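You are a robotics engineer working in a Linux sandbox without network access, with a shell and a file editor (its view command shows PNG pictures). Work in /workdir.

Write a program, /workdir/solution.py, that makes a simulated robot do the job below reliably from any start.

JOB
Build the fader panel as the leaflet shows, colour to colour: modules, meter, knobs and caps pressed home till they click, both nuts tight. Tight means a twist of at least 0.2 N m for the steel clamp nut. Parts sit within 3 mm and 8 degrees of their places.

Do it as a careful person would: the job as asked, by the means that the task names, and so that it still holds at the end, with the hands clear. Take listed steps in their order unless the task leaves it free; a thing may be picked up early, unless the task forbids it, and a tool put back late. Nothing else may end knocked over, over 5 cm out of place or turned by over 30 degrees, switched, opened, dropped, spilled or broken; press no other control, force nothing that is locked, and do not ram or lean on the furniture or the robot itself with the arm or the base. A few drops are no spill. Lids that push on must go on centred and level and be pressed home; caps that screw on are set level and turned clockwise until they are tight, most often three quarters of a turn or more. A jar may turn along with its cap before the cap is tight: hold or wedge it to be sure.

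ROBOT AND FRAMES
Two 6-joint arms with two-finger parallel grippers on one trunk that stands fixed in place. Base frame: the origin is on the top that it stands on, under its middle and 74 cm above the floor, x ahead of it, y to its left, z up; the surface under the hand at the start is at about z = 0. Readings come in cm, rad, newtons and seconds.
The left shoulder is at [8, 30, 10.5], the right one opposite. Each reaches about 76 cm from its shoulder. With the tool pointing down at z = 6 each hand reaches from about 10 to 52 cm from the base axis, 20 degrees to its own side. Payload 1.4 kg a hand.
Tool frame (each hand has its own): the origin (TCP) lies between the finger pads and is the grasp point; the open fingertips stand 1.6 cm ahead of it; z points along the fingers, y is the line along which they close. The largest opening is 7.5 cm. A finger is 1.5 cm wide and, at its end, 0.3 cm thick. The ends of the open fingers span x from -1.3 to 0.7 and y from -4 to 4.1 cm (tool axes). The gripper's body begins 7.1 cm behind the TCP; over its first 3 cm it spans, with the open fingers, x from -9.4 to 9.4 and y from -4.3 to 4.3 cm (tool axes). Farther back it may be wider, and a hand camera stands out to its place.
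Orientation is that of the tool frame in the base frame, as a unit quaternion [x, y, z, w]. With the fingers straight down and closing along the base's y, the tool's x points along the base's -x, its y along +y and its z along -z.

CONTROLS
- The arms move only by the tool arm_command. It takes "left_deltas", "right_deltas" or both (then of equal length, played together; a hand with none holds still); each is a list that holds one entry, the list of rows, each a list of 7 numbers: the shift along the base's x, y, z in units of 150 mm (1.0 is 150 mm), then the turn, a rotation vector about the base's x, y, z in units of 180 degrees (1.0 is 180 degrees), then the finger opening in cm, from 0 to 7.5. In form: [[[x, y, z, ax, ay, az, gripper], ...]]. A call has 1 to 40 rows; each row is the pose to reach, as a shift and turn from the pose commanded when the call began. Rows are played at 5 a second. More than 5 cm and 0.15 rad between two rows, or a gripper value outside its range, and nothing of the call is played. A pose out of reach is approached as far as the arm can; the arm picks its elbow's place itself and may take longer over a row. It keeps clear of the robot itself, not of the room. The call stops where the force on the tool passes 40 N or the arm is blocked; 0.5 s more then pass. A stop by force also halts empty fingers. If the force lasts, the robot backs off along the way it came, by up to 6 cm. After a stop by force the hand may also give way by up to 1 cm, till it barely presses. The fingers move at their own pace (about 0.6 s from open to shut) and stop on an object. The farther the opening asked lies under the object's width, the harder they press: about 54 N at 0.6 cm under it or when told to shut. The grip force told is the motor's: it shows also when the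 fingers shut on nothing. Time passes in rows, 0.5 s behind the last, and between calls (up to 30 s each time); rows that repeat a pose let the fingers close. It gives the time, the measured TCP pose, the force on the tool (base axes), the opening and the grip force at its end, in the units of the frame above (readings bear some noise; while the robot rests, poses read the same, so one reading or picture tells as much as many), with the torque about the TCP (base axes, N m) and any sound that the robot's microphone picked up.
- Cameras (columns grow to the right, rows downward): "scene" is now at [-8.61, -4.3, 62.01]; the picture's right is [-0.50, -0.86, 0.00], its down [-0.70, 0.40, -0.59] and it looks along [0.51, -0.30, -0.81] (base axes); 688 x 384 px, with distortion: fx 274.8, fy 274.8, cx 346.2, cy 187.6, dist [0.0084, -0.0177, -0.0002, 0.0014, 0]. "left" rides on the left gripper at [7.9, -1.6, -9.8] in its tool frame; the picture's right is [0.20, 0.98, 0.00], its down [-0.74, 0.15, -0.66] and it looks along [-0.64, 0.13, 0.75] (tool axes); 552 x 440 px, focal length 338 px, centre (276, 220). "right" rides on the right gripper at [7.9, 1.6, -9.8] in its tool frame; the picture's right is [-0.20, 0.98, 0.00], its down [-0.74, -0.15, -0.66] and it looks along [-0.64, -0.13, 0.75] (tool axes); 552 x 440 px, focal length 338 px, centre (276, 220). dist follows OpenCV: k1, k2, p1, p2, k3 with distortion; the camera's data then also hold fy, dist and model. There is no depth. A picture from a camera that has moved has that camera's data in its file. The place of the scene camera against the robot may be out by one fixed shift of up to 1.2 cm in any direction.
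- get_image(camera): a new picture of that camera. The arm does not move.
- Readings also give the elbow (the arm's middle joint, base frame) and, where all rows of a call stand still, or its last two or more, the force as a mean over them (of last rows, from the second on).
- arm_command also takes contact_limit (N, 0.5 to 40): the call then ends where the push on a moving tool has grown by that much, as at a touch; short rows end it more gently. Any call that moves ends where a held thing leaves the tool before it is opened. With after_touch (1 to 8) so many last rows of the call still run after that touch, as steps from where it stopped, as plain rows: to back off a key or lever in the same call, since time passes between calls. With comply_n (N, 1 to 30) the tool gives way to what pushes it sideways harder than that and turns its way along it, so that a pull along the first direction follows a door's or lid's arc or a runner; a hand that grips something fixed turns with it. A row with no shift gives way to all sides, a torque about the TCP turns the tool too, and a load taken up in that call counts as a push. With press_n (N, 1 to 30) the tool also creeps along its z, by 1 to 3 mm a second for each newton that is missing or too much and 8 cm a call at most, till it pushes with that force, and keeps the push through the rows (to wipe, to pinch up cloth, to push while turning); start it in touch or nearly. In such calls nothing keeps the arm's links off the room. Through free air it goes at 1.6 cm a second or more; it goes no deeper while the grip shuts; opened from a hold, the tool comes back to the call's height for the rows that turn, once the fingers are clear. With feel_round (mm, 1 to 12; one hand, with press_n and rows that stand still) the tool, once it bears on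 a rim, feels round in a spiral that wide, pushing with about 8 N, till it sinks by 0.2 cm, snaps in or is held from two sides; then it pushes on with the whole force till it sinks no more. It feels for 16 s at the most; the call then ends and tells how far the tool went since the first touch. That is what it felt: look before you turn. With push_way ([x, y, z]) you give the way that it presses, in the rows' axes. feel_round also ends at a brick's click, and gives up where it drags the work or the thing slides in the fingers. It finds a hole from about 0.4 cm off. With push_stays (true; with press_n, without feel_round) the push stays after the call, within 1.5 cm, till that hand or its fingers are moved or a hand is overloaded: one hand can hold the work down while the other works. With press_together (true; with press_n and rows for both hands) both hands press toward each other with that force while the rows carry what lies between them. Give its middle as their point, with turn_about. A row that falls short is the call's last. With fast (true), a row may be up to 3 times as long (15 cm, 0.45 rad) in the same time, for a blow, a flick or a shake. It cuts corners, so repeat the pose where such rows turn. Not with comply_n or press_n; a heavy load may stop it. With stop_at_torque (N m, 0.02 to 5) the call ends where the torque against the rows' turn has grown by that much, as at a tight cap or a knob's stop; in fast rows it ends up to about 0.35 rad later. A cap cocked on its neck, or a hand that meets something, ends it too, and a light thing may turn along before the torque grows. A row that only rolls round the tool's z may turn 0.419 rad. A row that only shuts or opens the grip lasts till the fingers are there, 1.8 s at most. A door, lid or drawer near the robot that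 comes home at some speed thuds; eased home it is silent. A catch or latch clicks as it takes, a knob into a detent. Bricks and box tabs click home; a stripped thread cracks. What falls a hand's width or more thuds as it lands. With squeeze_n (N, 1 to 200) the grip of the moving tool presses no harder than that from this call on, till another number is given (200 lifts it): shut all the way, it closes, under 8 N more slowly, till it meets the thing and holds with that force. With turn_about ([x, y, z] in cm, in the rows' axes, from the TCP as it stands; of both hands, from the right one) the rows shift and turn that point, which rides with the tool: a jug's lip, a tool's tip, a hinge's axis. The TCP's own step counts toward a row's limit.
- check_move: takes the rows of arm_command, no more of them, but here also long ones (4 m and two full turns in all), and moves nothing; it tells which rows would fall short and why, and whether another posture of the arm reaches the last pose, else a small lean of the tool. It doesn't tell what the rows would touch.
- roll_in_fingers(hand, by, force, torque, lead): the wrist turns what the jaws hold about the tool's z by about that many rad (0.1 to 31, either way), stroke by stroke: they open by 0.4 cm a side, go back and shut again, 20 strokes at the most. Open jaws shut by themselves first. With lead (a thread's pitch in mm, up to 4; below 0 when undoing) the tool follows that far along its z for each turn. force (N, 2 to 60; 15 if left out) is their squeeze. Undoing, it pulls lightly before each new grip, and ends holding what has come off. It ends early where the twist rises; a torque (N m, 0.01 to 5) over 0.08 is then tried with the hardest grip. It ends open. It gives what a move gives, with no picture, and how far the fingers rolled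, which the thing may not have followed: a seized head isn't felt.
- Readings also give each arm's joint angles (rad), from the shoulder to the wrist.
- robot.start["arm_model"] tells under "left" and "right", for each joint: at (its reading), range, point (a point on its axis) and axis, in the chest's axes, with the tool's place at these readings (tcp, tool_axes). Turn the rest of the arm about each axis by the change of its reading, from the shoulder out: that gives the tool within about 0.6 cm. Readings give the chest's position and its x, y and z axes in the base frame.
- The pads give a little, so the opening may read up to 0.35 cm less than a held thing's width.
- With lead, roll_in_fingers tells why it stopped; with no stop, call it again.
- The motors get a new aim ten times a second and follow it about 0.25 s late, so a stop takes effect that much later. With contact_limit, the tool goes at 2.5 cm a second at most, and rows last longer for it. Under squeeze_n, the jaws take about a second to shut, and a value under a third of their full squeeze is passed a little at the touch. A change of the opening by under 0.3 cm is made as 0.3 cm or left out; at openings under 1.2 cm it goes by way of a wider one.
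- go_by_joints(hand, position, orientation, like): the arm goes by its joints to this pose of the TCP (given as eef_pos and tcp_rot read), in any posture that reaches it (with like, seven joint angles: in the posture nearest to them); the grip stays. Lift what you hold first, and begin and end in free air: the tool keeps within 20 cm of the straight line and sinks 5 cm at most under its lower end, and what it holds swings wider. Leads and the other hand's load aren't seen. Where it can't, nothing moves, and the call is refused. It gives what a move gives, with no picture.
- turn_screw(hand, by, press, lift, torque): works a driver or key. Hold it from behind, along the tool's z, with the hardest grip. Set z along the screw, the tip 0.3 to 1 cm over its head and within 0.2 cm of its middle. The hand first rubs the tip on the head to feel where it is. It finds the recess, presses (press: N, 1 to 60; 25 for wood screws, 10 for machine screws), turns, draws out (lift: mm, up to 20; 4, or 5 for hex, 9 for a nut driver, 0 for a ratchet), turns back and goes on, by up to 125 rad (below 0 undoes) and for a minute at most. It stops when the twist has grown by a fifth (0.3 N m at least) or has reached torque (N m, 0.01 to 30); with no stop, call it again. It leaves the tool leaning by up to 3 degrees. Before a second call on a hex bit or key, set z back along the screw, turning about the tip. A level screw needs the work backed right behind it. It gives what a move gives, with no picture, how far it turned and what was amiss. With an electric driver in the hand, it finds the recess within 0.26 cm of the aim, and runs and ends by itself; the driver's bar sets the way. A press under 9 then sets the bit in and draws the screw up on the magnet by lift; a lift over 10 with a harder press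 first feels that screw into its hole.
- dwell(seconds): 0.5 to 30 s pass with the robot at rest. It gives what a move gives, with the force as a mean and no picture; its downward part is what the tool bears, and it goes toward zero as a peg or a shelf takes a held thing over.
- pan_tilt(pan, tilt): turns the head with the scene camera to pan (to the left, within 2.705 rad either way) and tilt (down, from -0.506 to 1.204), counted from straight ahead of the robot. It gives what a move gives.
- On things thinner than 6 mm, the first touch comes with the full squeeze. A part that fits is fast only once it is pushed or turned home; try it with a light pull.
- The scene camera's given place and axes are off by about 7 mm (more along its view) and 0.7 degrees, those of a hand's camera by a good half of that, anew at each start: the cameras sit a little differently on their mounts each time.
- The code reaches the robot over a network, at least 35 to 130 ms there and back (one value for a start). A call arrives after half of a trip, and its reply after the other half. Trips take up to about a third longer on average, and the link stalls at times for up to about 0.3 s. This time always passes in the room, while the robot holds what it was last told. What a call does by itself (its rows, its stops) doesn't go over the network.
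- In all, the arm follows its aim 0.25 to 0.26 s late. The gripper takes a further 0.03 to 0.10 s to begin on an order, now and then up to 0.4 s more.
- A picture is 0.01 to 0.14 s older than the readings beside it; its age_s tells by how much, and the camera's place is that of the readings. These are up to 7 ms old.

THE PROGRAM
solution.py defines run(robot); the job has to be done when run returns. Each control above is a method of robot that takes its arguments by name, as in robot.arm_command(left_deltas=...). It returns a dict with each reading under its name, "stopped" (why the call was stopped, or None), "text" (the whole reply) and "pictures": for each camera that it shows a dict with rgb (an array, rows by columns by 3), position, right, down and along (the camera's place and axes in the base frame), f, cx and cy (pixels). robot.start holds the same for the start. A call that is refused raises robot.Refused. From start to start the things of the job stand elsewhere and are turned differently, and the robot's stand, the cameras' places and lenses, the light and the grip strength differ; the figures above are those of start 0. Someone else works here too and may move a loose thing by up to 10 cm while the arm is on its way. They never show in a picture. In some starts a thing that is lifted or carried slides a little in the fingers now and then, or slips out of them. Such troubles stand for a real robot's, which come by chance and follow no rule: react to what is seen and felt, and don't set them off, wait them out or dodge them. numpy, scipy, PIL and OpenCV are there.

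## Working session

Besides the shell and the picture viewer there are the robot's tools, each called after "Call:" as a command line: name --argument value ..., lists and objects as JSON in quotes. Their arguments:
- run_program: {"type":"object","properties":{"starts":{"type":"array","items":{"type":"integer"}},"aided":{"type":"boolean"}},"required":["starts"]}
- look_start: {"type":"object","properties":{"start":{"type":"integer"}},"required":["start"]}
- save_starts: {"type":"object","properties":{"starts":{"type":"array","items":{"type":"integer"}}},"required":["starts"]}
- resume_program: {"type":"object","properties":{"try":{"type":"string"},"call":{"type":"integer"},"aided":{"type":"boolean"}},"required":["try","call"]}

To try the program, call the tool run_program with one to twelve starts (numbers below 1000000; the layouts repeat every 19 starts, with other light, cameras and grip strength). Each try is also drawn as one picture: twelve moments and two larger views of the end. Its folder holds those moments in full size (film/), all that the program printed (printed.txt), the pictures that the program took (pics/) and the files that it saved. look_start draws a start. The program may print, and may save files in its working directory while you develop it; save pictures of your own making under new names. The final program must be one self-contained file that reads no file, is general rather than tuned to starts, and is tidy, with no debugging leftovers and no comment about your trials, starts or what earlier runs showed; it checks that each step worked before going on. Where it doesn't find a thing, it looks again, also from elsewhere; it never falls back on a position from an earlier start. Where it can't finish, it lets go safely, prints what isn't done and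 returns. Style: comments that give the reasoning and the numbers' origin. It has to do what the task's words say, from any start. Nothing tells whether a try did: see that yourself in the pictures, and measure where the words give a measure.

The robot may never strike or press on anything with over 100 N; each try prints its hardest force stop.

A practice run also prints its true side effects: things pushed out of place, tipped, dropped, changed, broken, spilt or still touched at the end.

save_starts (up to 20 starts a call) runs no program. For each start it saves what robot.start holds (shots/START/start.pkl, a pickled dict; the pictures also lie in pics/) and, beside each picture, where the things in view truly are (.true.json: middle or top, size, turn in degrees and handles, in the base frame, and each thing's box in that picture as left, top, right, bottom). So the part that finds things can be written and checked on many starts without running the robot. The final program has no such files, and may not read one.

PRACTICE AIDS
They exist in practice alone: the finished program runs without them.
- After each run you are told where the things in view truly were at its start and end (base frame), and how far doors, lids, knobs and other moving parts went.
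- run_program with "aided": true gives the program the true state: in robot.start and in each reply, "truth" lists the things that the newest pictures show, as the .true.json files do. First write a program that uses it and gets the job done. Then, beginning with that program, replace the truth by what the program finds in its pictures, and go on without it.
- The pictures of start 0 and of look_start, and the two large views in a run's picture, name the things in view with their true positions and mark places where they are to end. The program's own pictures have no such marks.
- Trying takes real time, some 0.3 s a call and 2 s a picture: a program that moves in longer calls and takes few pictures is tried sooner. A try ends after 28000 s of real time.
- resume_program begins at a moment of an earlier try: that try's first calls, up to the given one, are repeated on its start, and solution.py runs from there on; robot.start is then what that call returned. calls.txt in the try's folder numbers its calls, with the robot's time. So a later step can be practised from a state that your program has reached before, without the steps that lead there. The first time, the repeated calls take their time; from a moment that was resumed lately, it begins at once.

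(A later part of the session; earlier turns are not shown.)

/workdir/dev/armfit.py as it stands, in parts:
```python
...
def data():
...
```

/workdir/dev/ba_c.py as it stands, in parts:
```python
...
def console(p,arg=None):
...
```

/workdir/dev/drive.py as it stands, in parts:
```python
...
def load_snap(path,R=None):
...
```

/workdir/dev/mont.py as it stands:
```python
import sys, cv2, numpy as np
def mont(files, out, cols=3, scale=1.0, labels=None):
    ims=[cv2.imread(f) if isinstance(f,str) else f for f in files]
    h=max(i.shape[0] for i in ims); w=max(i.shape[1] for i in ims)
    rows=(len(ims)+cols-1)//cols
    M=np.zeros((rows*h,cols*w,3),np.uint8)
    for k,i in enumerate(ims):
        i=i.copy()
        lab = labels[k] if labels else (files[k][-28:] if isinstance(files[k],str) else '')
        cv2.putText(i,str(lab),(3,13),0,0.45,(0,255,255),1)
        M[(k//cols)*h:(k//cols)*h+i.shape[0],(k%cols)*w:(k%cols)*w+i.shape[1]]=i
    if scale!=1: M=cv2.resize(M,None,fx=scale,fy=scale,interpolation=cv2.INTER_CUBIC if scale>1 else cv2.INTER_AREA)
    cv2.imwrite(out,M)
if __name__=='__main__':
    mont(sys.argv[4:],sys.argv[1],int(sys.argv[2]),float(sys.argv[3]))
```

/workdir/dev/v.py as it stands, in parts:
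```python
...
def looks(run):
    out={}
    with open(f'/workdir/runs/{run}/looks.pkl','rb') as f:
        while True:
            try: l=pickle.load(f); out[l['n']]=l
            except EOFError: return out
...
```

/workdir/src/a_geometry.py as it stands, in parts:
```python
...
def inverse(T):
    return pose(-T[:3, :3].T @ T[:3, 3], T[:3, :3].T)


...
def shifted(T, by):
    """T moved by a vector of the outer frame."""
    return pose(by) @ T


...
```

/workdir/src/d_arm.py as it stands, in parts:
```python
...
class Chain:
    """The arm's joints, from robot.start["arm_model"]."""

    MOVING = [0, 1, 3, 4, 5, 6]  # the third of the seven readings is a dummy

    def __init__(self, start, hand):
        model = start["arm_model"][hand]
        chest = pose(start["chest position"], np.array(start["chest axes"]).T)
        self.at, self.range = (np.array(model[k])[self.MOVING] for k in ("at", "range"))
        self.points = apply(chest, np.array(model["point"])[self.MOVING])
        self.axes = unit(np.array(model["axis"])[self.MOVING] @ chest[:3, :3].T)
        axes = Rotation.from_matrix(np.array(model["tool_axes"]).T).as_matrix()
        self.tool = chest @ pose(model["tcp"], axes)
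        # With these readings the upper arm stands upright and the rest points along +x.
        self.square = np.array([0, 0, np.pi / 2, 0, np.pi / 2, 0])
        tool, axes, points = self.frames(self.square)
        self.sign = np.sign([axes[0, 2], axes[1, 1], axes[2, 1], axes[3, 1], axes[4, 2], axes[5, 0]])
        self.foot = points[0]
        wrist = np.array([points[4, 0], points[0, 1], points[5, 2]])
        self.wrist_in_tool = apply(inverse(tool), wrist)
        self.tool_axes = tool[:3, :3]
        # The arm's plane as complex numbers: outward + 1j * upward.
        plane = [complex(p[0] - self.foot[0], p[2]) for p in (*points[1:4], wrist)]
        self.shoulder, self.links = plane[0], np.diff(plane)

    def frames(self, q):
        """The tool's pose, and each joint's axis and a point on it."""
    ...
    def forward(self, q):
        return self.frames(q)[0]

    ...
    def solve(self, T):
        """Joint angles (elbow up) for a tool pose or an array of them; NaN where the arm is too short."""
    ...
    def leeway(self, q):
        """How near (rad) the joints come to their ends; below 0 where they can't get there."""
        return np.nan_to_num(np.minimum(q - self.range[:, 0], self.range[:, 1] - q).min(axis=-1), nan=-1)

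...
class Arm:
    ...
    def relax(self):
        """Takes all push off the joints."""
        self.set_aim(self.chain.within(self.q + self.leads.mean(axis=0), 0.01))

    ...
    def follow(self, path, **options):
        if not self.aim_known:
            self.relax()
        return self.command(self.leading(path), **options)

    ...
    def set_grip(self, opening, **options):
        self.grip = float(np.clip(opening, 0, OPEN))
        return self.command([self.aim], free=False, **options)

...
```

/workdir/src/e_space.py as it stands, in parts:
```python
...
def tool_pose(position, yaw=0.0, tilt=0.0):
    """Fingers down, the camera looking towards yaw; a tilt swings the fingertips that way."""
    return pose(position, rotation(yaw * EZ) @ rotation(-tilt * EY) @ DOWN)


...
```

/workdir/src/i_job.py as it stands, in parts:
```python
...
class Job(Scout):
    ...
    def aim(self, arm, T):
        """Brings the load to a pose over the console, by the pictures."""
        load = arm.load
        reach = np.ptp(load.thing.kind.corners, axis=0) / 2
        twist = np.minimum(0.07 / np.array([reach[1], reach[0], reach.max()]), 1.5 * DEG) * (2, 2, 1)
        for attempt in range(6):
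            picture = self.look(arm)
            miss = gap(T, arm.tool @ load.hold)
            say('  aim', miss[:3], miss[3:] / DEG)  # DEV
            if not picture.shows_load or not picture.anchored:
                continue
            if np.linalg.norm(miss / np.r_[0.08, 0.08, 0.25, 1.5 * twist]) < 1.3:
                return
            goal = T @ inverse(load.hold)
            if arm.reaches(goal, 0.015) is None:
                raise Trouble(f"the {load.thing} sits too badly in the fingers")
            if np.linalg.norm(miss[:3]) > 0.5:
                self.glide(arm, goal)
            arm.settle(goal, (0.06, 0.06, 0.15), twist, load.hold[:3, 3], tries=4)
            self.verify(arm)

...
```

View /workdir/view/a.png

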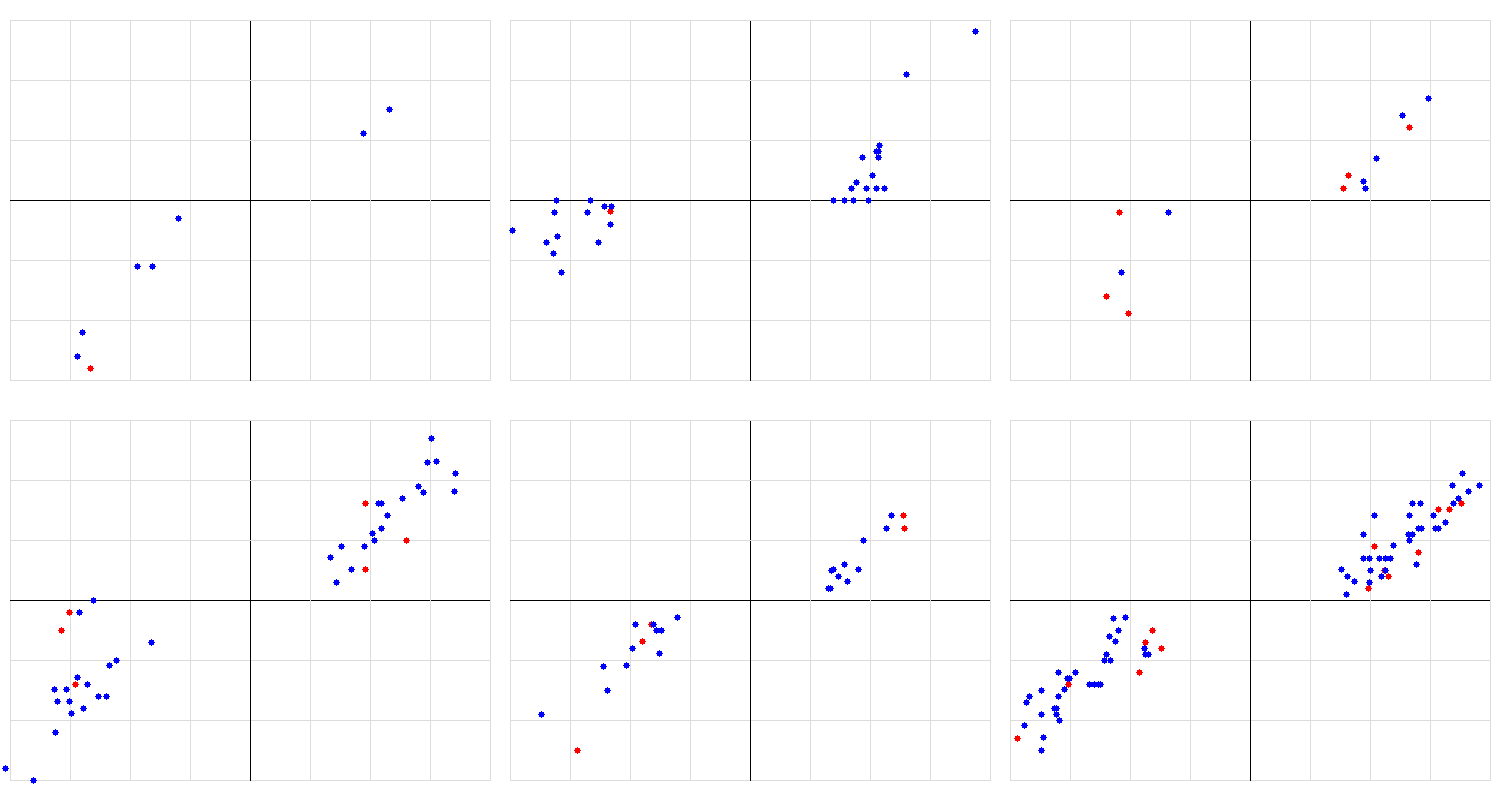

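```bash
cd /workdir; grep -n -m1 -B14 -A12 "stopped" runs/015_start1/dev.txt | cut -c1-250; grep -c . runs/015_start1/dev.txt; grep "=====" runs/015_start1/dev.txt | tail -12
```

```text
214-273 313s    look left free 0.56 680 load 0.65 [0.05 0.   1.31] [ 0.15 -0.2  -0.  ]
215-273 313s   aim [-0.28 -0.54  0.31] [ 0.15  0.31 -1.34]
216-274 313s    look left free 0.55 679 load 0.63 [0.05 0.01 1.32] [ 0.11 -0.22 -0.  ]
217-274 313s   aim [-0.28 -0.55  0.3 ] [ 0.11  0.32 -1.34]
218-275 313s    look left free 0.55 679 load 0.65 [0.06 0.   1.31] [ 0.12 -0.07 -0.  ]
219-275 313s   aim [-0.27 -0.54  0.32] [ 0.16  0.17 -1.34]
220-276 313s    look left free 0.56 679 load 0.68 [ 0.09 -0.    1.28] [ 0.13  0.25 -0.01]
221-276 313s   aim [-0.24 -0.53  0.35] [ 0.24 -0.14 -1.33]
222-277 313s    look left free 0.55 681 load 0.67 [ 0.12 -0.02  1.24] [ 0.26  0.65 -0.01]
223-277 313s   aim [-0.21 -0.51  0.39] [ 0.46 -0.49 -1.33]
224-278 313s    look left free 0.55 687 load 0.67 [ 0.12 -0.01  1.25] [ 0.05  0.76 -0.  ]
225-278 313s   aim [-0.21 -0.52  0.38] [ 0.3  -0.65 -1.34]
226-280 317s    look left free 0.57 721 load 0.68 [ 0.13 -0.01  1.24] [ 0.02  0.84 -0.01]
227-280 317s   down [-0.14 -0.44  2.12] [-2.02 -1.56 -0.18] [ 0.5 -3.8  8.2]
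228:281 319s    ! roll_in_fingers the wrist has no room to roll ['fingers rolled: 0.0', 'strokes: 0', 'stopped: the wrist has no room to roll']
229-282 319s    look left free 0.57 723 load 0.7 [ 0.2  -0.03  1.15] [-0.24  1.43 -0.02]
230-282 319s   rolled time_s: 319.0
231-left_eef_pos: [37.98, -3.83, 9.97]
232-left_tcp_rot: [0.988, 0.152, -0.007, 0.032]
233-left_wrist_force: [-0.2, -4.1, 7.5]
234-left_mean force: [0.08, -3.17, 8.24]
235-left_wrist_torque: [0.08, 0.03, 0.01]
236-left_opening: 2.32
237-left_gripper_force: 22.6
238-left_joint angles: [0.887, 0.681, 0.0, 1.011, 1.403, 1.527, -1.948]
239-left_elbow: [17.78, 15.6, 31.0]
240-right_eef_pos: [18.35, -45.12, 14.21]
923
317 377s ===== red knob cpu 40
376 416s ===== yellow knob cpu 46
412 454s ===== blue knob cpu 52
509 632s ===== green knob cpu 177
563 694s ===== red fader cap cpu 197
744 834s ===== yellow fader cap cpu 207
781 928s ===== blue fader cap cpu 301
781 928s ===== green fader cap cpu 304
781 928s ===== red keycap cpu 306
781 928s ===== yellow keycap cpu 308
781 928s ===== blue keycap cpu 310
781 928s ===== green keycap cpu 312
```

```bash
cd /workdir; awk '/===== yellow fader/,/===== blue fader/' runs/015_start1/dev.txt | cut -c1-220 | head -50; python3 dev/v.py 015_start1 273,280 0 1.3 2 o
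```

```text
744 834s ===== yellow fader cap cpu 207
744 834s  plan yellow fader cap [ 49.17 -53.45   1.63] 0 0.04 True ('right', True, 1.7, 12, 4.0)
749 850s    look right free 0.0 0
749 850s  plan yellow fader cap [ 49.17 -53.45   1.63] 0 0.04 True ('right', True, 1.5, 12, 4.0)
751 854s    look right free 0.0 0
751 854s  plan yellow fader cap [ 49.17 -53.45   1.63] 0 0.04 True ('right', True, 1.5, 12, 4.0)
753 858s    look right free 0.0 0
753 858s  plan yellow fader cap [ 49.17 -53.45   1.63] 0 0.04 True ('right', True, 1.5, 12, 4.0)
755 863s    look right free 0.0 0
755 863s  plan yellow fader cap [ 49.16 -53.37   1.77] 0 0.07 True ('right', True, 1.5, 12, 4.0)
757 867s    look right free 0.0 0
757 867s  plan yellow fader cap [ 49.16 -53.37   1.77] 0 0.07 True ('right', True, 1.5, 12, 4.0)
759 871s    look right free 0.0 0
759 871s  plan yellow fader cap [ 49.28 -53.37   1.84] 0 0.09 True ('right', True, 1.7, 12, 4.0)
761 875s    look right free 0.0 0
761 875s  plan yellow fader cap [ 49.28 -53.37   1.84] 0 0.09 True ('right', True, 1.7, 12, 4.0)
763 880s    look right free 0.0 0
763 880s TROUBLE no sure way to take the yellow fader cap
763 880s  plan yellow fader cap [ 49.28 -53.38   1.87] 0 0.06 True ('right', True, 1.7, 12, 4.0)
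765 883s    look right free 0.0 0
765 883s  plan yellow fader cap [ 49.28 -53.38   1.87] 0 0.06 True ('right', True, 1.7, 12, 4.0)
767 888s    look right free 0.0 0
767 888s  plan yellow fader cap [ 47.98 -54.73   2.1 ] 90 0.23 False ('right', False, 20.1, 18, 2.9000000000000004)
769 895s    look right free 0.0 0
769 895s  plan yellow fader cap [ 47.98 -54.73   2.1 ] 90 0.23 False ('right', False, 20.4, 18, 2.9000000000000004)
771 902s    look right free 0.0 0
771 902s  plan yellow fader cap [ 48.45 -55.09   2.21] 90 0.22 False ('right', False, 20.1, 24, 2.9000000000000004)
773 906s    look right free 0.0 0
773 906s  plan yellow fader cap [ 48.79 -54.85   2.19] 90 0.23 True ('right', False, 20.3, 30, 2.9000000000000004)
775 912s    look right free 0.0 0
775 912s  plan yellow fader cap [ 48.79 -54.85   2.19] 90 0.23 True ('right', False, 20.1, 30, 2.9000000000000004)
777 916s    look right free 0.0 0
777 916s  inspect [ 48.65 -54.22   1.5 ]
779 921s    look right free 0.0 0
779 921s  inspect [ 48.65 -54.22   1.5 ]
781 928s    look right free 0.0 0
781 928s  inspect [33.85 -9.21  5.13]
781 928s  sweep 0 [ 48.79 -54.85   2.19]
781 928s  sweep 1 [ 48.79 -54.85   2.19]
781 928s  sweep 2 [ 48.79 -54.85   2.19]
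781 928s TROUBLE the yellow fader cap is nowhere to be seen
781 928s  inspect [ 48.65 -54.22   1.5 ]
781 928s  inspect [33.85 -9.21  5.13]
781 928s  sweep 0 [ 48.79 -54.85   2.19]
781 928s  sweep 1 [ 48.79 -54.85   2.19]
781 928s  sweep 2 [ 48.79 -54.85   2.19]
781 928s TROUBLE the yellow fader cap is nowhere to be seen
781 928s  inspect [ 48.65 -54.22   1.5 ]
781 928s  inspect [33.85 -9.21  5.13]
781 928s  sweep 0 [ 48.79 -54.85   2.19]
```

View /workdir/view/a.png

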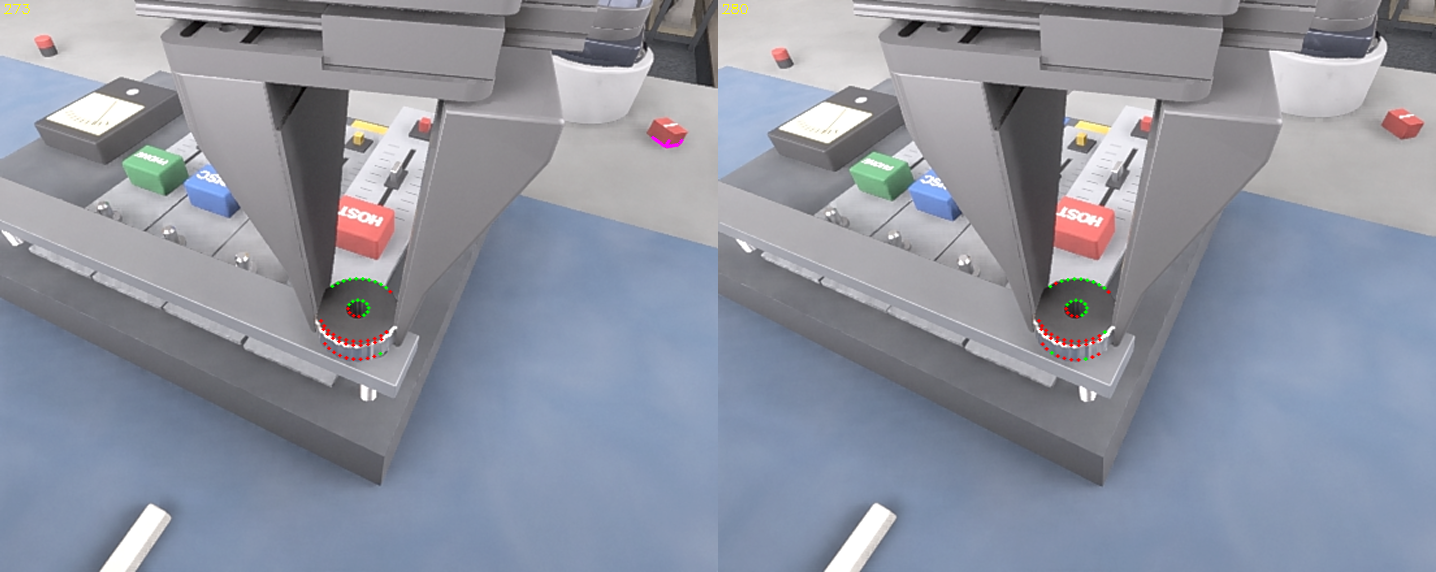

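```bash
cd /workdir; grep -n "!" runs/015_start1/dev.txt | grep -v "roll_in\|snap" | cut -c1-250; python3 dev/v.py 015_start1 749,751,755,765,767,781 0 0.9 3 o
```

```text
676:557 687s    ! arm_command stopped in row 21 (right hand): the arm was blocked; the commanded pose is now the measured one ['the right forearm leant on something, up to 12 N']
679:559 689s    ! arm_command stopped in row 5 (right hand): the arm was blocked (forearm on something outside); the commanded pose is now the measured one ['the right forearm leant on something, up to 12 N']
682:560 691s    ! go_by_joints None ['the right forearm leant on something, up to 6 N']
683:561 692s    ! arm_command stopped in row 3 (right hand): the arm was blocked; the commanded pose is now the measured one ['the right forearm leant on something, up to 34 N']
686:562 693s    ! go_by_joints stopped (right hand): the force on the tool passed its limit at 40 N (the readings are from after the stop); the commanded pose is now the measured one ['the right forearm leant on something, up to 9 N', 'stopped (right
687:563 694s    ! arm_command stopped in row 3 (right hand): the arm was blocked; the commanded pose is now the measured one ['the right forearm leant on something, up to 11 N']
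691:564 696s    ! go_by_joints stopped (right hand): the arm was blocked; the commanded pose is now the measured one ['the right forearm leant on something, up to 16 N', 'stopped (right hand): the arm was blocked; the commanded pose is now the measur
692:565 697s    ! arm_command None ['the right forearm leant on something, up to 4 N']
710:610 737s    ! arm_command None ['the left forearm leant on something, up to 5 N']
715:619 743s    ! arm_command None ['the left forearm leant on something, up to 5 N']
724:643 760s    ! arm_command None ['the left forearm leant on something, up to 5 N']
727:650 765s    ! arm_command None ['the left forearm leant on something, up to 5 N']
```

View /workdir/view/a.png

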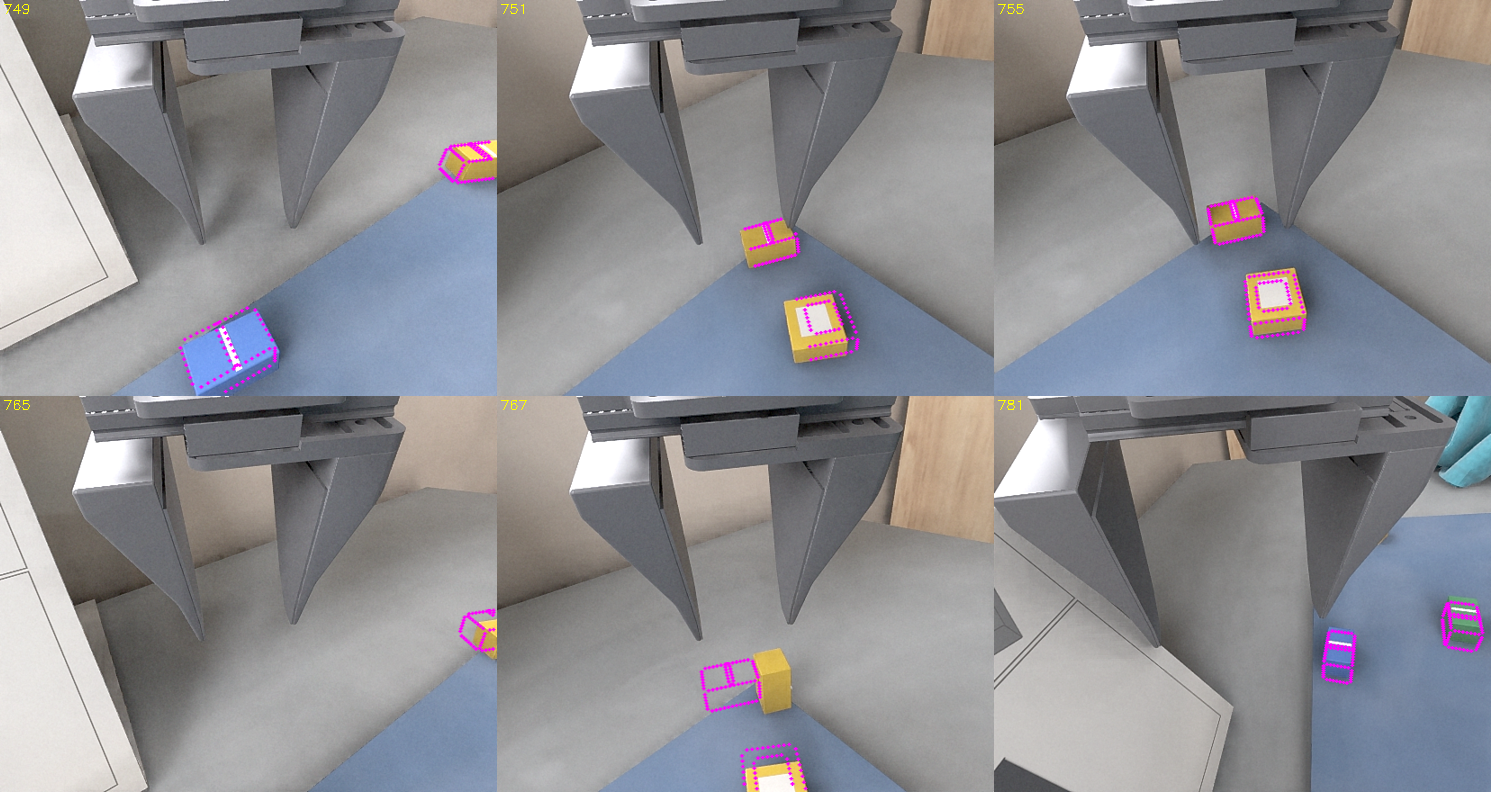

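```bash
cd /workdir; sed -n 660,730p runs/015_start1/dev.txt | cut -c1-200 | grep -v "   look\|  aim"; cat > /tmp/a.py <<'E'
import sys; sys.path[:0]=['/workdir/dev','/workdir/src']
from v import *
from drive import load_snap
np.set_printoptions(precision=2,suppress=True,linewidth=200)
L=looks('015_start1'); job=load_snap('/workdir/runs/015_start1/snap_744.pkl')
print(job.bench.console[:3,3]); print(job.arms[1].chain.range.T, job.arms[1].chain.links,job.arms[1].chain.shoulder,job.arms[1].chain.wrist_in_tool)
for n,l in L.items():
    if 540<n<570 or 600<n<620 or n>744:
        a=job.arms[l['hand']=='right']; T=l['camera']@inverse(l['mount']); print(n,l['hand'],l['q'],T[:3,3],T[:3,2],a.chain.frames(l['q'])[2][2:4].ravel())
E
python3 /tmp/a.py
```

```text
541 670s TROUBLE no sure way to take the green knob
541 670s  plan green knob [43.7   9.66  1.76] 0 0.11 True ('right', True, 2.3, 18, 3.2)
543 672s  plan green knob [43.7   9.66  1.76] 0 0.11 True ('right', True, 2.3, 18, 3.2)
545 674s  plan green knob [43.7   9.66  1.76] 0 0.11 True ('right', True, 2.3, 18, 3.2)
547 675s  plan green knob [43.7   9.66  1.76] 0 0.11 True ('right', True, 2.3, 18, 3.2)
549 676s  plan green knob [43.7   9.66  1.76] 0 0.11 True ('right', True, 2.3, 18, 3.2)
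551 677s  plan green knob [43.7   9.66  1.76] 0 0.11 True ('right', True, 2.3, 18, 3.2)
553 678s  plan green knob [43.7   9.66  1.76] 0 0.11 True ('right', True, 2.3, 18, 3.2)
555 680s  plan green knob [43.7   9.66  1.76] 0 0.11 True ('right', True, 2.3, 18, 3.2)
557 687s    ! arm_command stopped in row 21 (right hand): the arm was blocked; the commanded pose is now the measured one ['the right forearm leant on something, up to 12 N']
557 687s TROUBLE the right arm was stopped: stopped in row 21 (right hand): the arm was blocked; the commanded pose is now the measured one
557 687s  plan green knob [43.7   9.66  1.76] 0 0.11 True ('right', True, 2.2, 18, 3.2)
559 689s    ! arm_command stopped in row 5 (right hand): the arm was blocked (forearm on something outside); the commanded pose is now the measured one ['the right forearm leant on something, up to 12
559 689s TROUBLE the right arm was stopped: stopped in row 5 (right hand): the arm was blocked (forearm on something outside); the commanded pose is now the measured one
559 689s  plan green knob [43.7   9.66  1.76] 0 0.11 True ('right', True, 2.2, 18, 3.2)
560 691s    ! go_by_joints None ['the right forearm leant on something, up to 6 N']
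561 692s    ! arm_command stopped in row 3 (right hand): the arm was blocked; the commanded pose is now the measured one ['the right forearm leant on something, up to 34 N']
561 692s TROUBLE the right arm was stopped: stopped in row 3 (right hand): the arm was blocked; the commanded pose is now the measured one
561 692s  plan green knob [43.7   9.66  1.76] 0 0.11 True ('right', True, 2.2, 18, 3.2)
562 693s    ! go_by_joints stopped (right hand): the force on the tool passed its limit at 40 N (the readings are from after the stop); the commanded pose is now the measured one ['the right forearm l
563 694s    ! arm_command stopped in row 3 (right hand): the arm was blocked; the commanded pose is now the measured one ['the right forearm leant on something, up to 11 N']
563 694s TROUBLE the right arm was stopped: stopped in row 3 (right hand): the arm was blocked; the commanded pose is now the measured one
563 694s ===== red fader cap cpu 197
563 694s  plan red fader cap [3.77 9.06 0.63] 0 0.06 True ('left', True, 1.8, 6, 3.5)
564 696s    ! go_by_joints stopped (right hand): the arm was blocked; the commanded pose is now the measured one ['the right forearm leant on something, up to 16 N', 'stopped (right hand): the arm was
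565 697s    ! arm_command None ['the right forearm leant on something, up to 4 N']
567 700s  plan red fader cap [3.87 9.   0.66] 0 0.02 True ('left', True, 0.9, 6, 3.5)
571 704s  at pick [0.   0.15 0.05] [ 0.2  2.8 -1.2]
572 705s  gripped 2.35 2.4
610 737s    ! arm_command None ['the left forearm leant on something, up to 5 N']
613 738s   down [ 2.67 -4.85 10.6 ] [-14.43  -1.83   1.48] [-4.2  3.7 -2.1]
619 743s    ! arm_command None ['the left forearm leant on something, up to 5 N']
643 760s    ! arm_command None ['the left forearm leant on something, up to 5 N']
650 765s    ! arm_command None ['the left forearm leant on something, up to 5 N']
652 766s   down [ 1.92 -5.18  9.78] [-16.07   3.79   2.79] [-1.4  3.6 -1.9]
[ 29.33 -12.51   0.  ]
[[-2.58 -1.54  0.03 -1.54  0.03 -2.06]
 [ 3.02  2.06  3.05  1.54  3.11  2.06]] [-0.01+26.41j 24.51 +5.99j  7.4  +0.j  ] (2.0000946163799647+10.5j) [ -4.4    0.   -16.63]
541 right [ 0.47  0.61  0.67  1.52  1.88 -1.68] [ 50.7  -16.05  24.66] [ 0.44 -0.16 -0.88] [ 21.25 -22.26  32.16  40.63 -12.44  45.  ]
543 right [ 0.48  0.7   0.53  1.53  1.88 -1.68] [ 52.4  -14.31  24.29] [ 0.47 -0.14 -0.87] [ 22.9  -21.08  30.61  41.61 -11.22  44.37]
545 right [ 0.49  0.7   0.74  1.49  1.93 -1.68] [ 51.5  -15.18  18.85] [ 0.35 -0.25 -0.9 ] [ 22.78 -20.94  30.65  43.55  -9.76  39.6 ]
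547 right [ 0.49  0.73  0.69  1.52  1.93 -1.68] [ 51.63 -15.07  18.96] [ 0.35 -0.25 -0.9 ] [ 23.22 -20.71  30.22  43.79  -9.64  39.75]
549 right [ 0.5   0.74  0.65  1.52  1.93 -1.68] [ 52.09 -14.7   19.62] [ 0.37 -0.24 -0.9 ] [ 23.45 -20.54  29.97  43.7   -9.59  40.27]
551 right [ 0.5   0.77  0.59  1.53  1.93 -1.68] [ 52.66 -14.39  20.05] [ 0.39 -0.23 -0.89] [ 23.85 -20.32  29.53  43.81  -9.53  40.57]
553 right [ 0.5   0.78  0.55  1.54  1.93 -1.68] [ 52.97 -13.9   20.44] [ 0.41 -0.21 -0.89] [ 24.1  -20.07  29.2   43.73  -9.33  40.87]
555 right [ 0.51  0.81  0.77  1.5   1.99 -1.68] [ 51.66 -15.09  13.54] [ 0.26 -0.35 -0.9 ] [ 24.51 -19.63  28.62  45.98  -7.63  34.23]
567 left [ 1.56 -0.1   2.2   0.96  1.6   0.74] [3.64 8.92 4.71] [ 0.06 -0.07 -1.  ] [ 5.99 30.67 36.77  6.26  6.51 29.53]
606 left [ 1.04  0.8   0.5   1.51  1.45 -0.45] [29.22 -9.99 16.5 ] [ 0.07 -0.32 -0.94] [16.63 11.99 28.91 27.77 -6.91 41.36]
613 left [ 1.02  0.81  0.45  1.53  1.39 -0.45] [ 29.39 -10.28  17.14] [ 0.04 -0.36 -0.93] [17.12 11.94 28.61 28.39 -6.35 41.81]
615 left [ 1.02  0.82  0.45  1.53  1.39 -0.45] [ 29.3  -10.18  16.77] [ 0.03 -0.35 -0.94] [17.19 11.83 28.47 28.5  -6.54 41.53]
749 right [-0.29  1.2   0.36  1.45  1.54  0.07] [ 53.19 -42.36   1.92] [ 0.13 -0.04 -0.99] [ 31.52 -37.55  20.05  54.96 -44.49  26.28]
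751 right [-0.54  1.17  0.33  1.46  1.4  -0.08] [ 49.62 -52.74   4.26] [ 0.24  0.02 -0.97] [ 28.61 -43.51  20.74  49.21 -55.83  28.49]
753 right [-0.28  1.2   0.33  1.48  1.54  0.07] [ 53.17 -42.24   2.69] [ 0.14 -0.04 -0.99] [ 31.53 -37.44  20.1   54.81 -44.24  27.06]
755 right [-0.54  1.16  0.39  1.45  1.48 -0.07] [ 48.5  -53.4    3.09] [ 0.16 -0.03 -0.99] [ 28.55 -43.38  21.    49.53 -55.84  27.43]
757 right [-0.29  1.18  0.34  1.47  1.53  0.07] [ 53.28 -42.32   3.52] [ 0.16 -0.04 -0.99] [ 31.3  -37.43  20.66  54.49 -44.25  27.89]
759 right [-0.54  1.16  0.37  1.46  1.48 -0.07] [ 48.62 -53.51   3.65] [ 0.18 -0.03 -0.98] [ 28.52 -43.42  21.    49.34 -55.85  27.99]
761 right [-0.29  0.9   0.77  1.1   1.54  0.07] [ 55.57 -43.24   6.57] [ 0.36 -0.11 -0.93] [ 27.7  -36.41  26.98  51.65 -43.51  30.52]
763 right [-0.54  0.91  0.76  1.09  1.41 -0.07] [ 51.67 -53.87   6.39] [ 0.39 -0.08 -0.92] [ 25.66 -41.66  26.69  47.14 -54.42  30.18]
765 right [-0.28  0.92  0.76  1.13  1.53  0.07] [ 55.07 -42.72   5.43] [ 0.32 -0.09 -0.94] [ 28.13 -36.44  26.44  52.16 -43.46  29.57]
767 right [-0.53  0.92  0.78  1.11  1.54 -0.07] [ 49.84 -54.96   5.38] [ 0.29 -0.16 -0.94] [ 25.76 -41.61  26.61  47.35 -54.33  29.52]
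769 right [-0.25  0.81  0.97  1.16  1.77 -1.91] [ 53.78 -49.03   7.6 ] [ 0.14 -0.27 -0.95] [ 26.45 -35.12  28.75  50.91 -41.26  29.52]
771 right [-0.56  0.78  1.07  0.86  1.4   0.01] [ 50.49 -54.42   5.24] [ 0.44 -0.11 -0.89] [ 23.29 -40.95  29.37  44.59 -54.45  28.6 ]
773 right [-0.83  0.57  1.23  1.14  1.14 -1.33] [ 37.86 -60.44   9.24] [ 0.43  0.12 -0.9 ] [ 16.93 -41.91  32.78  33.97 -60.51  33.25]
775 right [-0.33  0.66  1.44  0.48  1.51  0.04] [ 54.08 -44.79   1.86] [ 0.52 -0.15 -0.84] [ 23.11 -35.88  31.43  45.99 -43.77  24.28]
777 right [-0.56  0.66  1.44  0.47  1.51 -0.08] [ 49.26 -55.75   1.83] [ 0.48 -0.26 -0.83] [ 21.4  -39.58  31.4   41.93 -52.36  24.2 ]
779 right [-0.24  0.72  1.08  1.11  1.61  0.62] [ 51.14 -38.33   6.53] [ 0.22 -0.13 -0.97] [ 24.81 -34.53  30.41  49.33 -40.45  30.83]
781 right [-0.2   0.79  0.94  1.22  1.67  0.95] [ 52.8  -36.96   6.74] [ 0.17 -0.17 -0.97] [ 26.31 -34.14  29.11  50.95 -39.19  31.12]
```

```bash
cd /workdir; awk '/===== green knob/,/^541/' runs/015_start1/dev.txt | cut -c1-170 | grep -v "   look" | head -8
cat > dev/probe.py <<'E'
import sys; sys.path[:0]=['/workdir/dev','/workdir/src']
from i_job import *
np.set_printoptions(precision=2,suppress=True,linewidth=200,legacy='1.25')
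def run(robot):
    out=open('dev.txt','w')
    def P(*a): print(*a,file=out,flush=True)
    arm=Arm(robot,'left'); arm.relax()
    q=arm.chain.solve(tool_pose((22,22,12),-1.0)); arm.follow([q])
    def check(T,show=False):
        origin=arm.chain.forward(arm.aim); q=arm.chain.solve(T)
        if arm.chain.leeway(q)<0.02: return 'x'
        rows=[np.r_[gap(origin,U)/np.repeat([15,np.pi],3),3.5].tolist() for U in (shifted(T,6*EZ),T)]
        r=robot.check_move(left_deltas=[rows])
        if show: P({k:v for k,v in r.items() if k not in('pictures',)})
        return r['text']
    check(tool_pose((20,20,5),-1.0),True); check(tool_pose((4,7,3),-1.5),True); check(tool_pose((12,30,3),0),True)
    seen={}
    for yaw in (-180,-135,-90,-45,0):
        for x,y in ((4,8),(4,11),(4,14),(9,3),(12,3),(15,3),(13,27),(16,27),(19,27)):
            t=check(tool_pose((x,y,2),yaw*DEG)); P(yaw,x,y,t.replace('\n',' | ')[:330])
    T=tool_pose((3,6,6),-1.5); q=arm.chain.solve(T); r=arm.follow([q]); P(r['text'],list(r.keys())); P(arm.aim-arm.q)
    arm.relax(); q=arm.chain.solve(tool_pose((22,22,12),-1.0)); r=arm.follow([q]); P(r['text']); P(arm.aim-arm.q)
E
cat > solution.py <<'E'
import os; os.environ['OPENBLAS_NUM_THREADS']='1'
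import sys; sys.path[:0]=['/workdir/dev','/workdir/src']
from probe import run
E
```

```text
509 632s ===== green knob cpu 177
509 632s  plan green knob [43.7   9.66  1.76] 0 0.11 True ('right', True, 2.3, 18, 3.2)
511 634s  plan green knob [43.7   9.66  1.76] 0 0.11 True ('right', True, 2.3, 18, 3.2)
513 638s  plan green knob [43.7   9.66  1.76] 0 0.11 True ('right', True, 2.3, 18, 3.2)
515 640s  plan green knob [43.7   9.66  1.76] 0 0.11 True ('right', True, 2.3, 18, 3.2)
517 642s  plan green knob [43.7   9.66  1.76] 0 0.11 True ('right', True, 2.3, 18, 3.2)
519 643s  plan green knob [43.7   9.66  1.76] 0 0.11 True ('right', True, 2.3, 18, 3.2)
521 646s  plan green knob [43.7   9.66  1.76] 0 0.11 True ('right', True, 2.3, 18, 3.2)
```

Call:
run_program --starts '[2]'

```text
start 2: the program ran to its end; ended at 12 s after 50 calls; force stops 0; side effects: none; picture: runs/023_start2/film.png
truly, at the start (base frame, cm): module clamp bar middle [46.5, -13.5, 2.3], turned -90.0 degrees; red channel module middle [29.5, -36.5, 3.1], turned -90.0 degrees; red fader cap middle [11.5, 4.8, 0.7], turned -144.0 degrees; red square keycap middle [30.0, 23.2, 1.6], turned -96.0 degrees; yellow channel module middle [29.5, -44.5, 3.1], turned -90.0 degrees; yellow gain knob middle [40.3, 22.0, 1.9], turned -115.0 degrees; yellow fader cap middle [39.0, -49.3, 1.7], turned -99.0 degrees; yellow square keycap middle [49.3, -39.1, 1.6], turned -57.0 degrees; blue channel module middle [29.5, 11.5, 3.1], turned -90.0 degrees; blue fader cap middle [40.9, -45.8, 1.7], turned -57.0 degrees; blue square keycap middle [34.1, 33.1, 0.6], turned -16.0 degrees; green channel module middle [29.5, 3.5, 3.1], turned -90.0 degrees; green gain knob middle [47.1, 26.0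, 0.9], turned -156.0 degrees; green fader cap middle [46.1, -54.2, 1.7], turned 69.0 degrees; green square keycap middle [7.0, 6.9, 0.6], turned -108.0 degrees; needle meter middle [45.7, -30.5, 2.8], turned -90.0 degrees
truly, at the end (base frame, cm): module clamp bar middle [46.5, -13.5, 2.3], turned -90.0 degrees; red channel module middle [29.5, -36.5, 3.1], turned -90.0 degrees; red fader cap middle [11.5, 4.8, 0.7], turned -144.0 degrees; yellow channel module middle [29.5, -44.5, 3.1], turned -90.0 degrees; yellow gain knob middle [40.3, 22.0, 1.9], turned -115.0 degrees; yellow fader cap middle [39.0, -49.3, 1.7], turned -99.0 degrees; yellow square keycap middle [49.3, -39.1, 1.6], turned -57.0 degrees; blue channel module middle [29.5, 11.5, 3.1], turned -90.0 degrees; blue fader cap middle [40.9, -45.8, 1.7], turned -57.0 degrees; blue square keycap middle [34.1, 33.1, 0.6], turned -16.0 degrees; green channel module middle [29.5, 3.5, 3.1], turned -90.0 degrees; green gain knob middle [47.1, 26.0, 0.9], turned -156.0 degrees; green fader cap middle [46.1, -54.2, 1.7], turned 69.0 degrees; green square keycap middle [7.0, 6.9, 0.6], turned -108.0 degrees; needle meter middle [45.7, -30.5, 2.8], turned -90.0 degrees; steel clamp nut middle [32.1, 28.6, 0.7], turned 141.0 degrees
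```

```bash
cd /workdir; cut -c1-900 runs/023_start2/dev.txt | grep -v "^right_\|^chest\|^head\|^left_w\|^left_g\|^left_o"
```

```text
{'stopped': None, 'text': 'every row is in reach', 'every row is in reach': ''}
{'stopped': None, 'text': "left hand would fall short: row 1, 2 (row 1: the arm would meet the robot's body; short by 2.3 cm and 0.052 rad; no clear posture reaches the last pose from here)", 'left hand would fall short': "row 1, 2 (row 1: the arm would meet the robot's body; short by 2.3 cm and 0.052 rad; no clear posture reaches the last pose from here)"}
{'stopped': None, 'text': "left hand would fall short: row 1, 2 (row 1: the arm would meet the robot's body; short by 5.7 cm and 0.454 rad; no clear posture reaches the last pose from here)", 'left hand would fall short': "row 1, 2 (row 1: the arm would meet the robot's body; short by 5.7 cm and 0.454 rad; no clear posture reaches the last pose from here)"}
-180 4 8 left hand would fall short: row 1, 2 (row 1: the arm would meet the robot's body; short by 3.6 cm and 0.332 rad; no clear posture reaches the last pose from here)
-180 4 11 left hand would fall short: row 2 (row 2: the arm would meet the robot's body; short by 1.0 cm and 0.0 rad; no clear posture reaches the last pose from here; it does with the tool turned by [0.0, -0.262, 0.0] rad about the base axes)
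-180 4 14 left hand would fall short: row 2 (row 2: the arm would meet the robot's body; short by 1.9 cm and 0.0 rad; no clear posture reaches the last pose from here; it does with the tool turned by [0.192, -0.192, 0.0] rad about the base axes)
-180 9 3 left hand would fall short: row 1, 2 (row 1: the arm would meet the robot's body; short by 0.7 cm and 0.07 rad; no clear posture reaches the last pose from here; it does with the tool turned by [-0.367, 0.367, 0.0] rad about the base axes)
-180 12 3 left hand would fall short: row 2 (row 2: the arm would meet the robot's body; short by 2.3 cm and 0.0 rad; no clear posture reaches the last pose from here; it does with the tool turned by [-0.192, 0.192, 0.0] rad about the base axes)
-180 15 3 every row is in reach
-180 13 27 x
-180 16 27 x
-180 19 27 x
-135 4 8 left hand would fall short: row 1, 2 (row 1: the arm would meet the robot's body; short by 1.4 cm and 0.087 rad; no clear posture reaches the last pose from here; it does with the tool turned by [-0.524, 0.0, 0.0] rad about the base axes)
-135 4 11 left hand would fall short: row 1, 2 (row 1: the arm would meet the robot's body; short by 0.6 cm and 0.035 rad; no clear posture reaches the last pose from here; it does with the tool turned by [-0.524, 0.0, 0.0] rad about the base axes)
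-135 4 14 every row is in reach
-135 9 3 left hand would fall short: row 1, 2 (row 1: the arm would meet the robot's body; short by 2.8 cm and 0.157 rad; no clear posture reaches the last pose from here; it does with the tool turned by [-0.367, 0.367, 0.0] rad about the base axes)
-135 12 3 left hand would fall short: row 2 (row 2: the arm would meet the robot's body; short by 4.5 cm and 0.0 rad; no clear posture reaches the last pose from here; it does with the tool turned by [-0.192, 0.192, 0.0] rad about the base axes)
-135 15 3 every row is in reach
-135 13 27 left hand would fall short: row 1, 2 (row 1: the arm would meet the robot's body; short by 4.1 cm and 0.506 rad; no clear posture reaches the last pose from here)
-135 16 27 left hand would fall short: row 1, 2 (row 1: the arm would meet the robot's body; short by 1.9 cm and 0.297 rad; no clear posture reaches the last pose from here)
-135 19 27 left hand would fall short: row 1, 2 (row 1: the arm would meet the robot's body; short by 0.5 cm and 0.087 rad; no clear posture reaches the last pose from here; it does with the tool turned by [0.367, 0.367, 0.0] rad about the base axes)
-90 4 8 left hand would fall short: row 1, 2 (row 1: the arm would meet the robot's body; short by 2.9 cm and 0.07 rad; no clear posture reaches the last pose from here; it does with the tool turned by [-0.367, 0.367, 0.0] rad about the base axes)
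-90 4 11 left hand would fall short: row 1, 2 (row 1: the arm would meet the robot's body; short by 1.1 cm and 0.035 rad; no clear posture reaches the last pose from here; it does with the tool turned by [-0.262, 0.0, 0.0] rad about the base axes)
-90 4 14 every row is in reach
-90 9 3 left hand would fall short: row 2 (row 2: the arm would meet the robot's body; short by 4.1 cm and 0.0 rad; no clear posture reaches the last pose from here)
-90 12 3 every row is in reach
-90 15 3 every row is in reach
-90 13 27 left hand would fall short: row 1, 2 (row 1: the arm would meet the robot's body; short by 3.6 cm and 0.175 rad; no clear posture reaches the last pose from here)
-90 16 27 left hand would fall short: row 1, 2 (row 1: the arm would meet the robot's body; short by 1.3 cm and 0.087 rad; no clear posture reaches the last pose from here; it does with the tool turned by [0.0, 0.524, 0.0] rad about the base axes)
-90 19 27 every row is in reach
-45 4 8 left hand would fall short: row 2 (row 2: the arm would meet the robot's body; short by 4.7 cm and 0.0 rad; no clear posture reaches the last pose from here)
-45 4 11 every row is in reach
-45 4 14 every row is in reach
-45 9 3 left hand would fall short: row 2 (row 2: the arm would meet the robot's body; short by 1.7 cm and 0.0 rad; no clear posture reaches the last pose from here; it does with the tool turned by [-0.192, 0.192, 0.0] rad about the base axes)
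-45 12 3 every row is in reach
-45 15 3 every row is in reach
-45 13 27 left hand would fall short: row 1, 2 (row 1: the arm would meet the robot's body; short by 3.4 cm and 0.07 rad; no clear posture reaches the last pose from here)
-45 16 27 left hand would fall short: row 1, 2 (row 1: the arm would meet the robot's body; short by 1.2 cm and 0.035 rad; no clear posture reaches the last pose from here; it does with the tool turned by [-0.367, 0.367, 0.0] rad about the base axes)
-45 19 27 left hand would fall short: row 2 (row 2: the arm would meet the robot's body; short by 4.5 cm and 0.0 rad; no clear posture reaches the last pose from here; it does with the tool turned by [-0.192, 0.192, 0.0] rad about the base axes)
0 4 8 left hand would fall short: row 2 (row 2: the arm would meet the robot's body; short by 4.6 cm and 0.0 rad; no clear posture reaches the last pose from here)
0 4 11 every row is in reach
0 4 14 left hand would fall short: row 2 (row 2: the arm would meet the robot's body; short by 2.6 cm and 0.0 rad; no clear posture reaches the last pose from here; it does with the tool turned by [0.262, 0.0, 0.0] rad about the base axes)
0 9 3 left hand would fall short: row 2 (row 2: the arm would meet the robot's body; short by 4.6 cm and 0.0 rad; no clear posture reaches the last pose from here; it does with the tool turned by [-0.262, 0.0, 0.0] rad about the base axes)
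0 12 3 every row is in reach
0 15 3 every row is in reach
0 13 27 left hand would fall short: row 2 (row 2: the arm would meet the robot's body; short by 5.4 cm and 0.017 rad; no clear posture reaches the last pose from here; it does with the tool turned by [0.192, 0.192, 0.0] rad about the base axes)
0 16 27 left hand would fall short: row 2 (row 2: the arm would meet the robot's body; short by 4.0 cm and 0.0 rad; no clear posture reaches the last pose from here; it does with the tool turned by [0.192, 0.192, 0.0] rad about the base axes)
0 19 27 left hand would fall short: row 2 (row 2: the arm would meet the robot's body; short by 1.5 cm and 0.0 rad; no clear posture reaches the last pose from here; it does with the tool turned by [0.0, 0.262, 0.0] rad about the base axes)
time_s: 8.8
left_eef_pos: [7.35, 7.1, 6.94]
left_tcp_rot: [0.661, 0.75, 0.001, -0.005]
left_joint angles: [1.497, 0.038, 0.0, 2.011, 1.1, 1.564, 0.052]
left_elbow: [6.2, 27.0, 36.89]
left hand out of reach, approached as far as the arm can: row 6 (row 6: the arm would meet the robot's body; short by 0.4 cm and 0.0 rad)
left joints allow a turn about the tool's z of: [0.0, -1.571]
[ 0.18  0.06 -0.03 -0.05 -0.01  0.12]
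time_s: 11.5
left_eef_pos: [22.14, 22.09, 11.98]
left_tcp_rot: [0.472, 0.882, 0.003, 0.004]
left_joint angles: [0.564, -0.209, 0.0, 2.033, 1.311, 1.576, -0.421]
left_elbow: [3.0, 31.88, 36.32]
left joints allow a turn about the tool's z of: [1.571, -2.793]
[-0.01 -0.01  0.01  0.02  0.01 -0.03]
```

```bash
cd /workdir
cat > dev/probe.py <<'E'
import sys; sys.path[:0]=['/workdir/dev','/workdir/src']
from i_job import *
import pickle
def run(robot):
    rng=np.random.default_rng(0); data=[]
    arm=Arm(robot,'left'); arm.relax()
    q=arm.chain.solve(tool_pose((27,17,14),-0.6)); arm.follow([q]); origin=arm.chain.forward(arm.aim)
    for grip in (7.5,3.0):
      arm.set_grip(grip); n=0
      while n<450:
        foot=n%2
        r,a=rng.uniform(7,22) if foot else rng.uniform(6,16),rng.uniform(-1.9,1.9) if foot else rng.uniform(-.8,1.9)
        p=np.array([r*np.cos(a)+6*foot,r*np.sin(a)+30*foot,rng.choice([1.7,1.7,rng.uniform(2,20)])])
        T=tool_pose(p,rng.uniform(-np.pi,np.pi),rng.uniform(-.6,.6)); q=arm.chain.solve(T)
        if arm.chain.leeway(q)<0.04: continue
        q0=arm.aim; qs=[q0+(q-q0)*k/6 for k in range(1,7)]
        rows=[np.r_[gap(origin,arm.chain.forward(u))/np.repeat([15,np.pi],3),grip].tolist() for u in qs]
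        try: t=robot.check_move(left_deltas=[rows])['text']
        except robot.Refused as e: t='refused '+str(e)
        data.append((grip,foot,qs,t)); n+=1
    pickle.dump((data,robot.start['arm_model'],robot.start['chest position'],robot.start['chest axes']),open('guard.pkl','wb'))
E
```

```text
(no output)
```

Call:
run_program --starts '[2]'

```text
start 2: the program ran to its end; ended at 85 s after 904 calls; force stops 0; side effects: none; picture: runs/024_start2/film.png
truly, at the start (base frame, cm): module clamp bar middle [46.5, -13.5, 2.3], turned -90.0 degrees; red channel module middle [29.5, -36.5, 3.1], turned -90.0 degrees; red fader cap middle [11.5, 4.8, 0.7], turned -144.0 degrees; red square keycap middle [30.0, 23.2, 1.6], turned -96.0 degrees; yellow channel module middle [29.5, -44.5, 3.1], turned -90.0 degrees; yellow gain knob middle [40.3, 22.0, 1.9], turned -115.0 degrees; yellow fader cap middle [39.0, -49.3, 1.7], turned -99.0 degrees; yellow square keycap middle [49.3, -39.1, 1.6], turned -57.0 degrees; blue channel module middle [29.5, 11.5, 3.1], turned -90.0 degrees; blue fader cap middle [40.9, -45.8, 1.7], turned -57.0 degrees; blue square keycap middle [34.1, 33.1, 0.6], turned -16.0 degrees; green channel module middle [29.5, 3.5, 3.1], turned -90.0 degrees; green gain knob middle [47.1, 26.0, 0.9], turned -156.0 degrees; green fader cap middle [46.1, -54.2, 1.7], turned 69.0 degrees; green square keycap middle [7.0, 6.9, 0.6], turned -108.0 degrees; needle meter middle [45.7, -30.5, 2.8], turned -90.0 degrees
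truly, at the end (base frame, cm): module clamp bar middle [46.5, -13.5, 2.3], turned -90.0 degrees; red channel module middle [29.5, -36.5, 3.1], turned -90.0 degrees; red fader cap middle [11.5, 4.8, 0.7], turned -144.0 degrees; red square keycap middle [30.0, 23.2, 1.6], turned -96.0 degrees; yellow channel module middle [29.5, -44.5, 3.1], turned -90.0 degrees; yellow gain knob middle [40.3, 22.0, 1.9], turned -115.0 degrees; yellow fader cap middle [39.0, -49.3, 1.7], turned -99.0 degrees; yellow square keycap middle [49.3, -39.1, 1.6], turned -57.0 degrees; blue channel module middle [29.5, 11.5, 3.1], turned -90.0 degrees; blue fader cap middle [40.9, -45.8, 1.7], turned -57.0 degrees; blue square keycap middle [34.1, 33.1, 0.6], turned -16.0 degrees; green channel module middle [29.5, 3.5, 3.1], turned -90.0 degrees; green gain knob middle [47.1, 26.0, 0.9], turned -156.0 degrees; green fader cap middle [46.1, -54.2, 1.7], turned 69.0 degrees; green square keycap middle [7.0, 6.9, 0.6], turned -108.0 degrees; needle meter middle [45.7, -30.5, 2.8], turned -90.0 degrees
```

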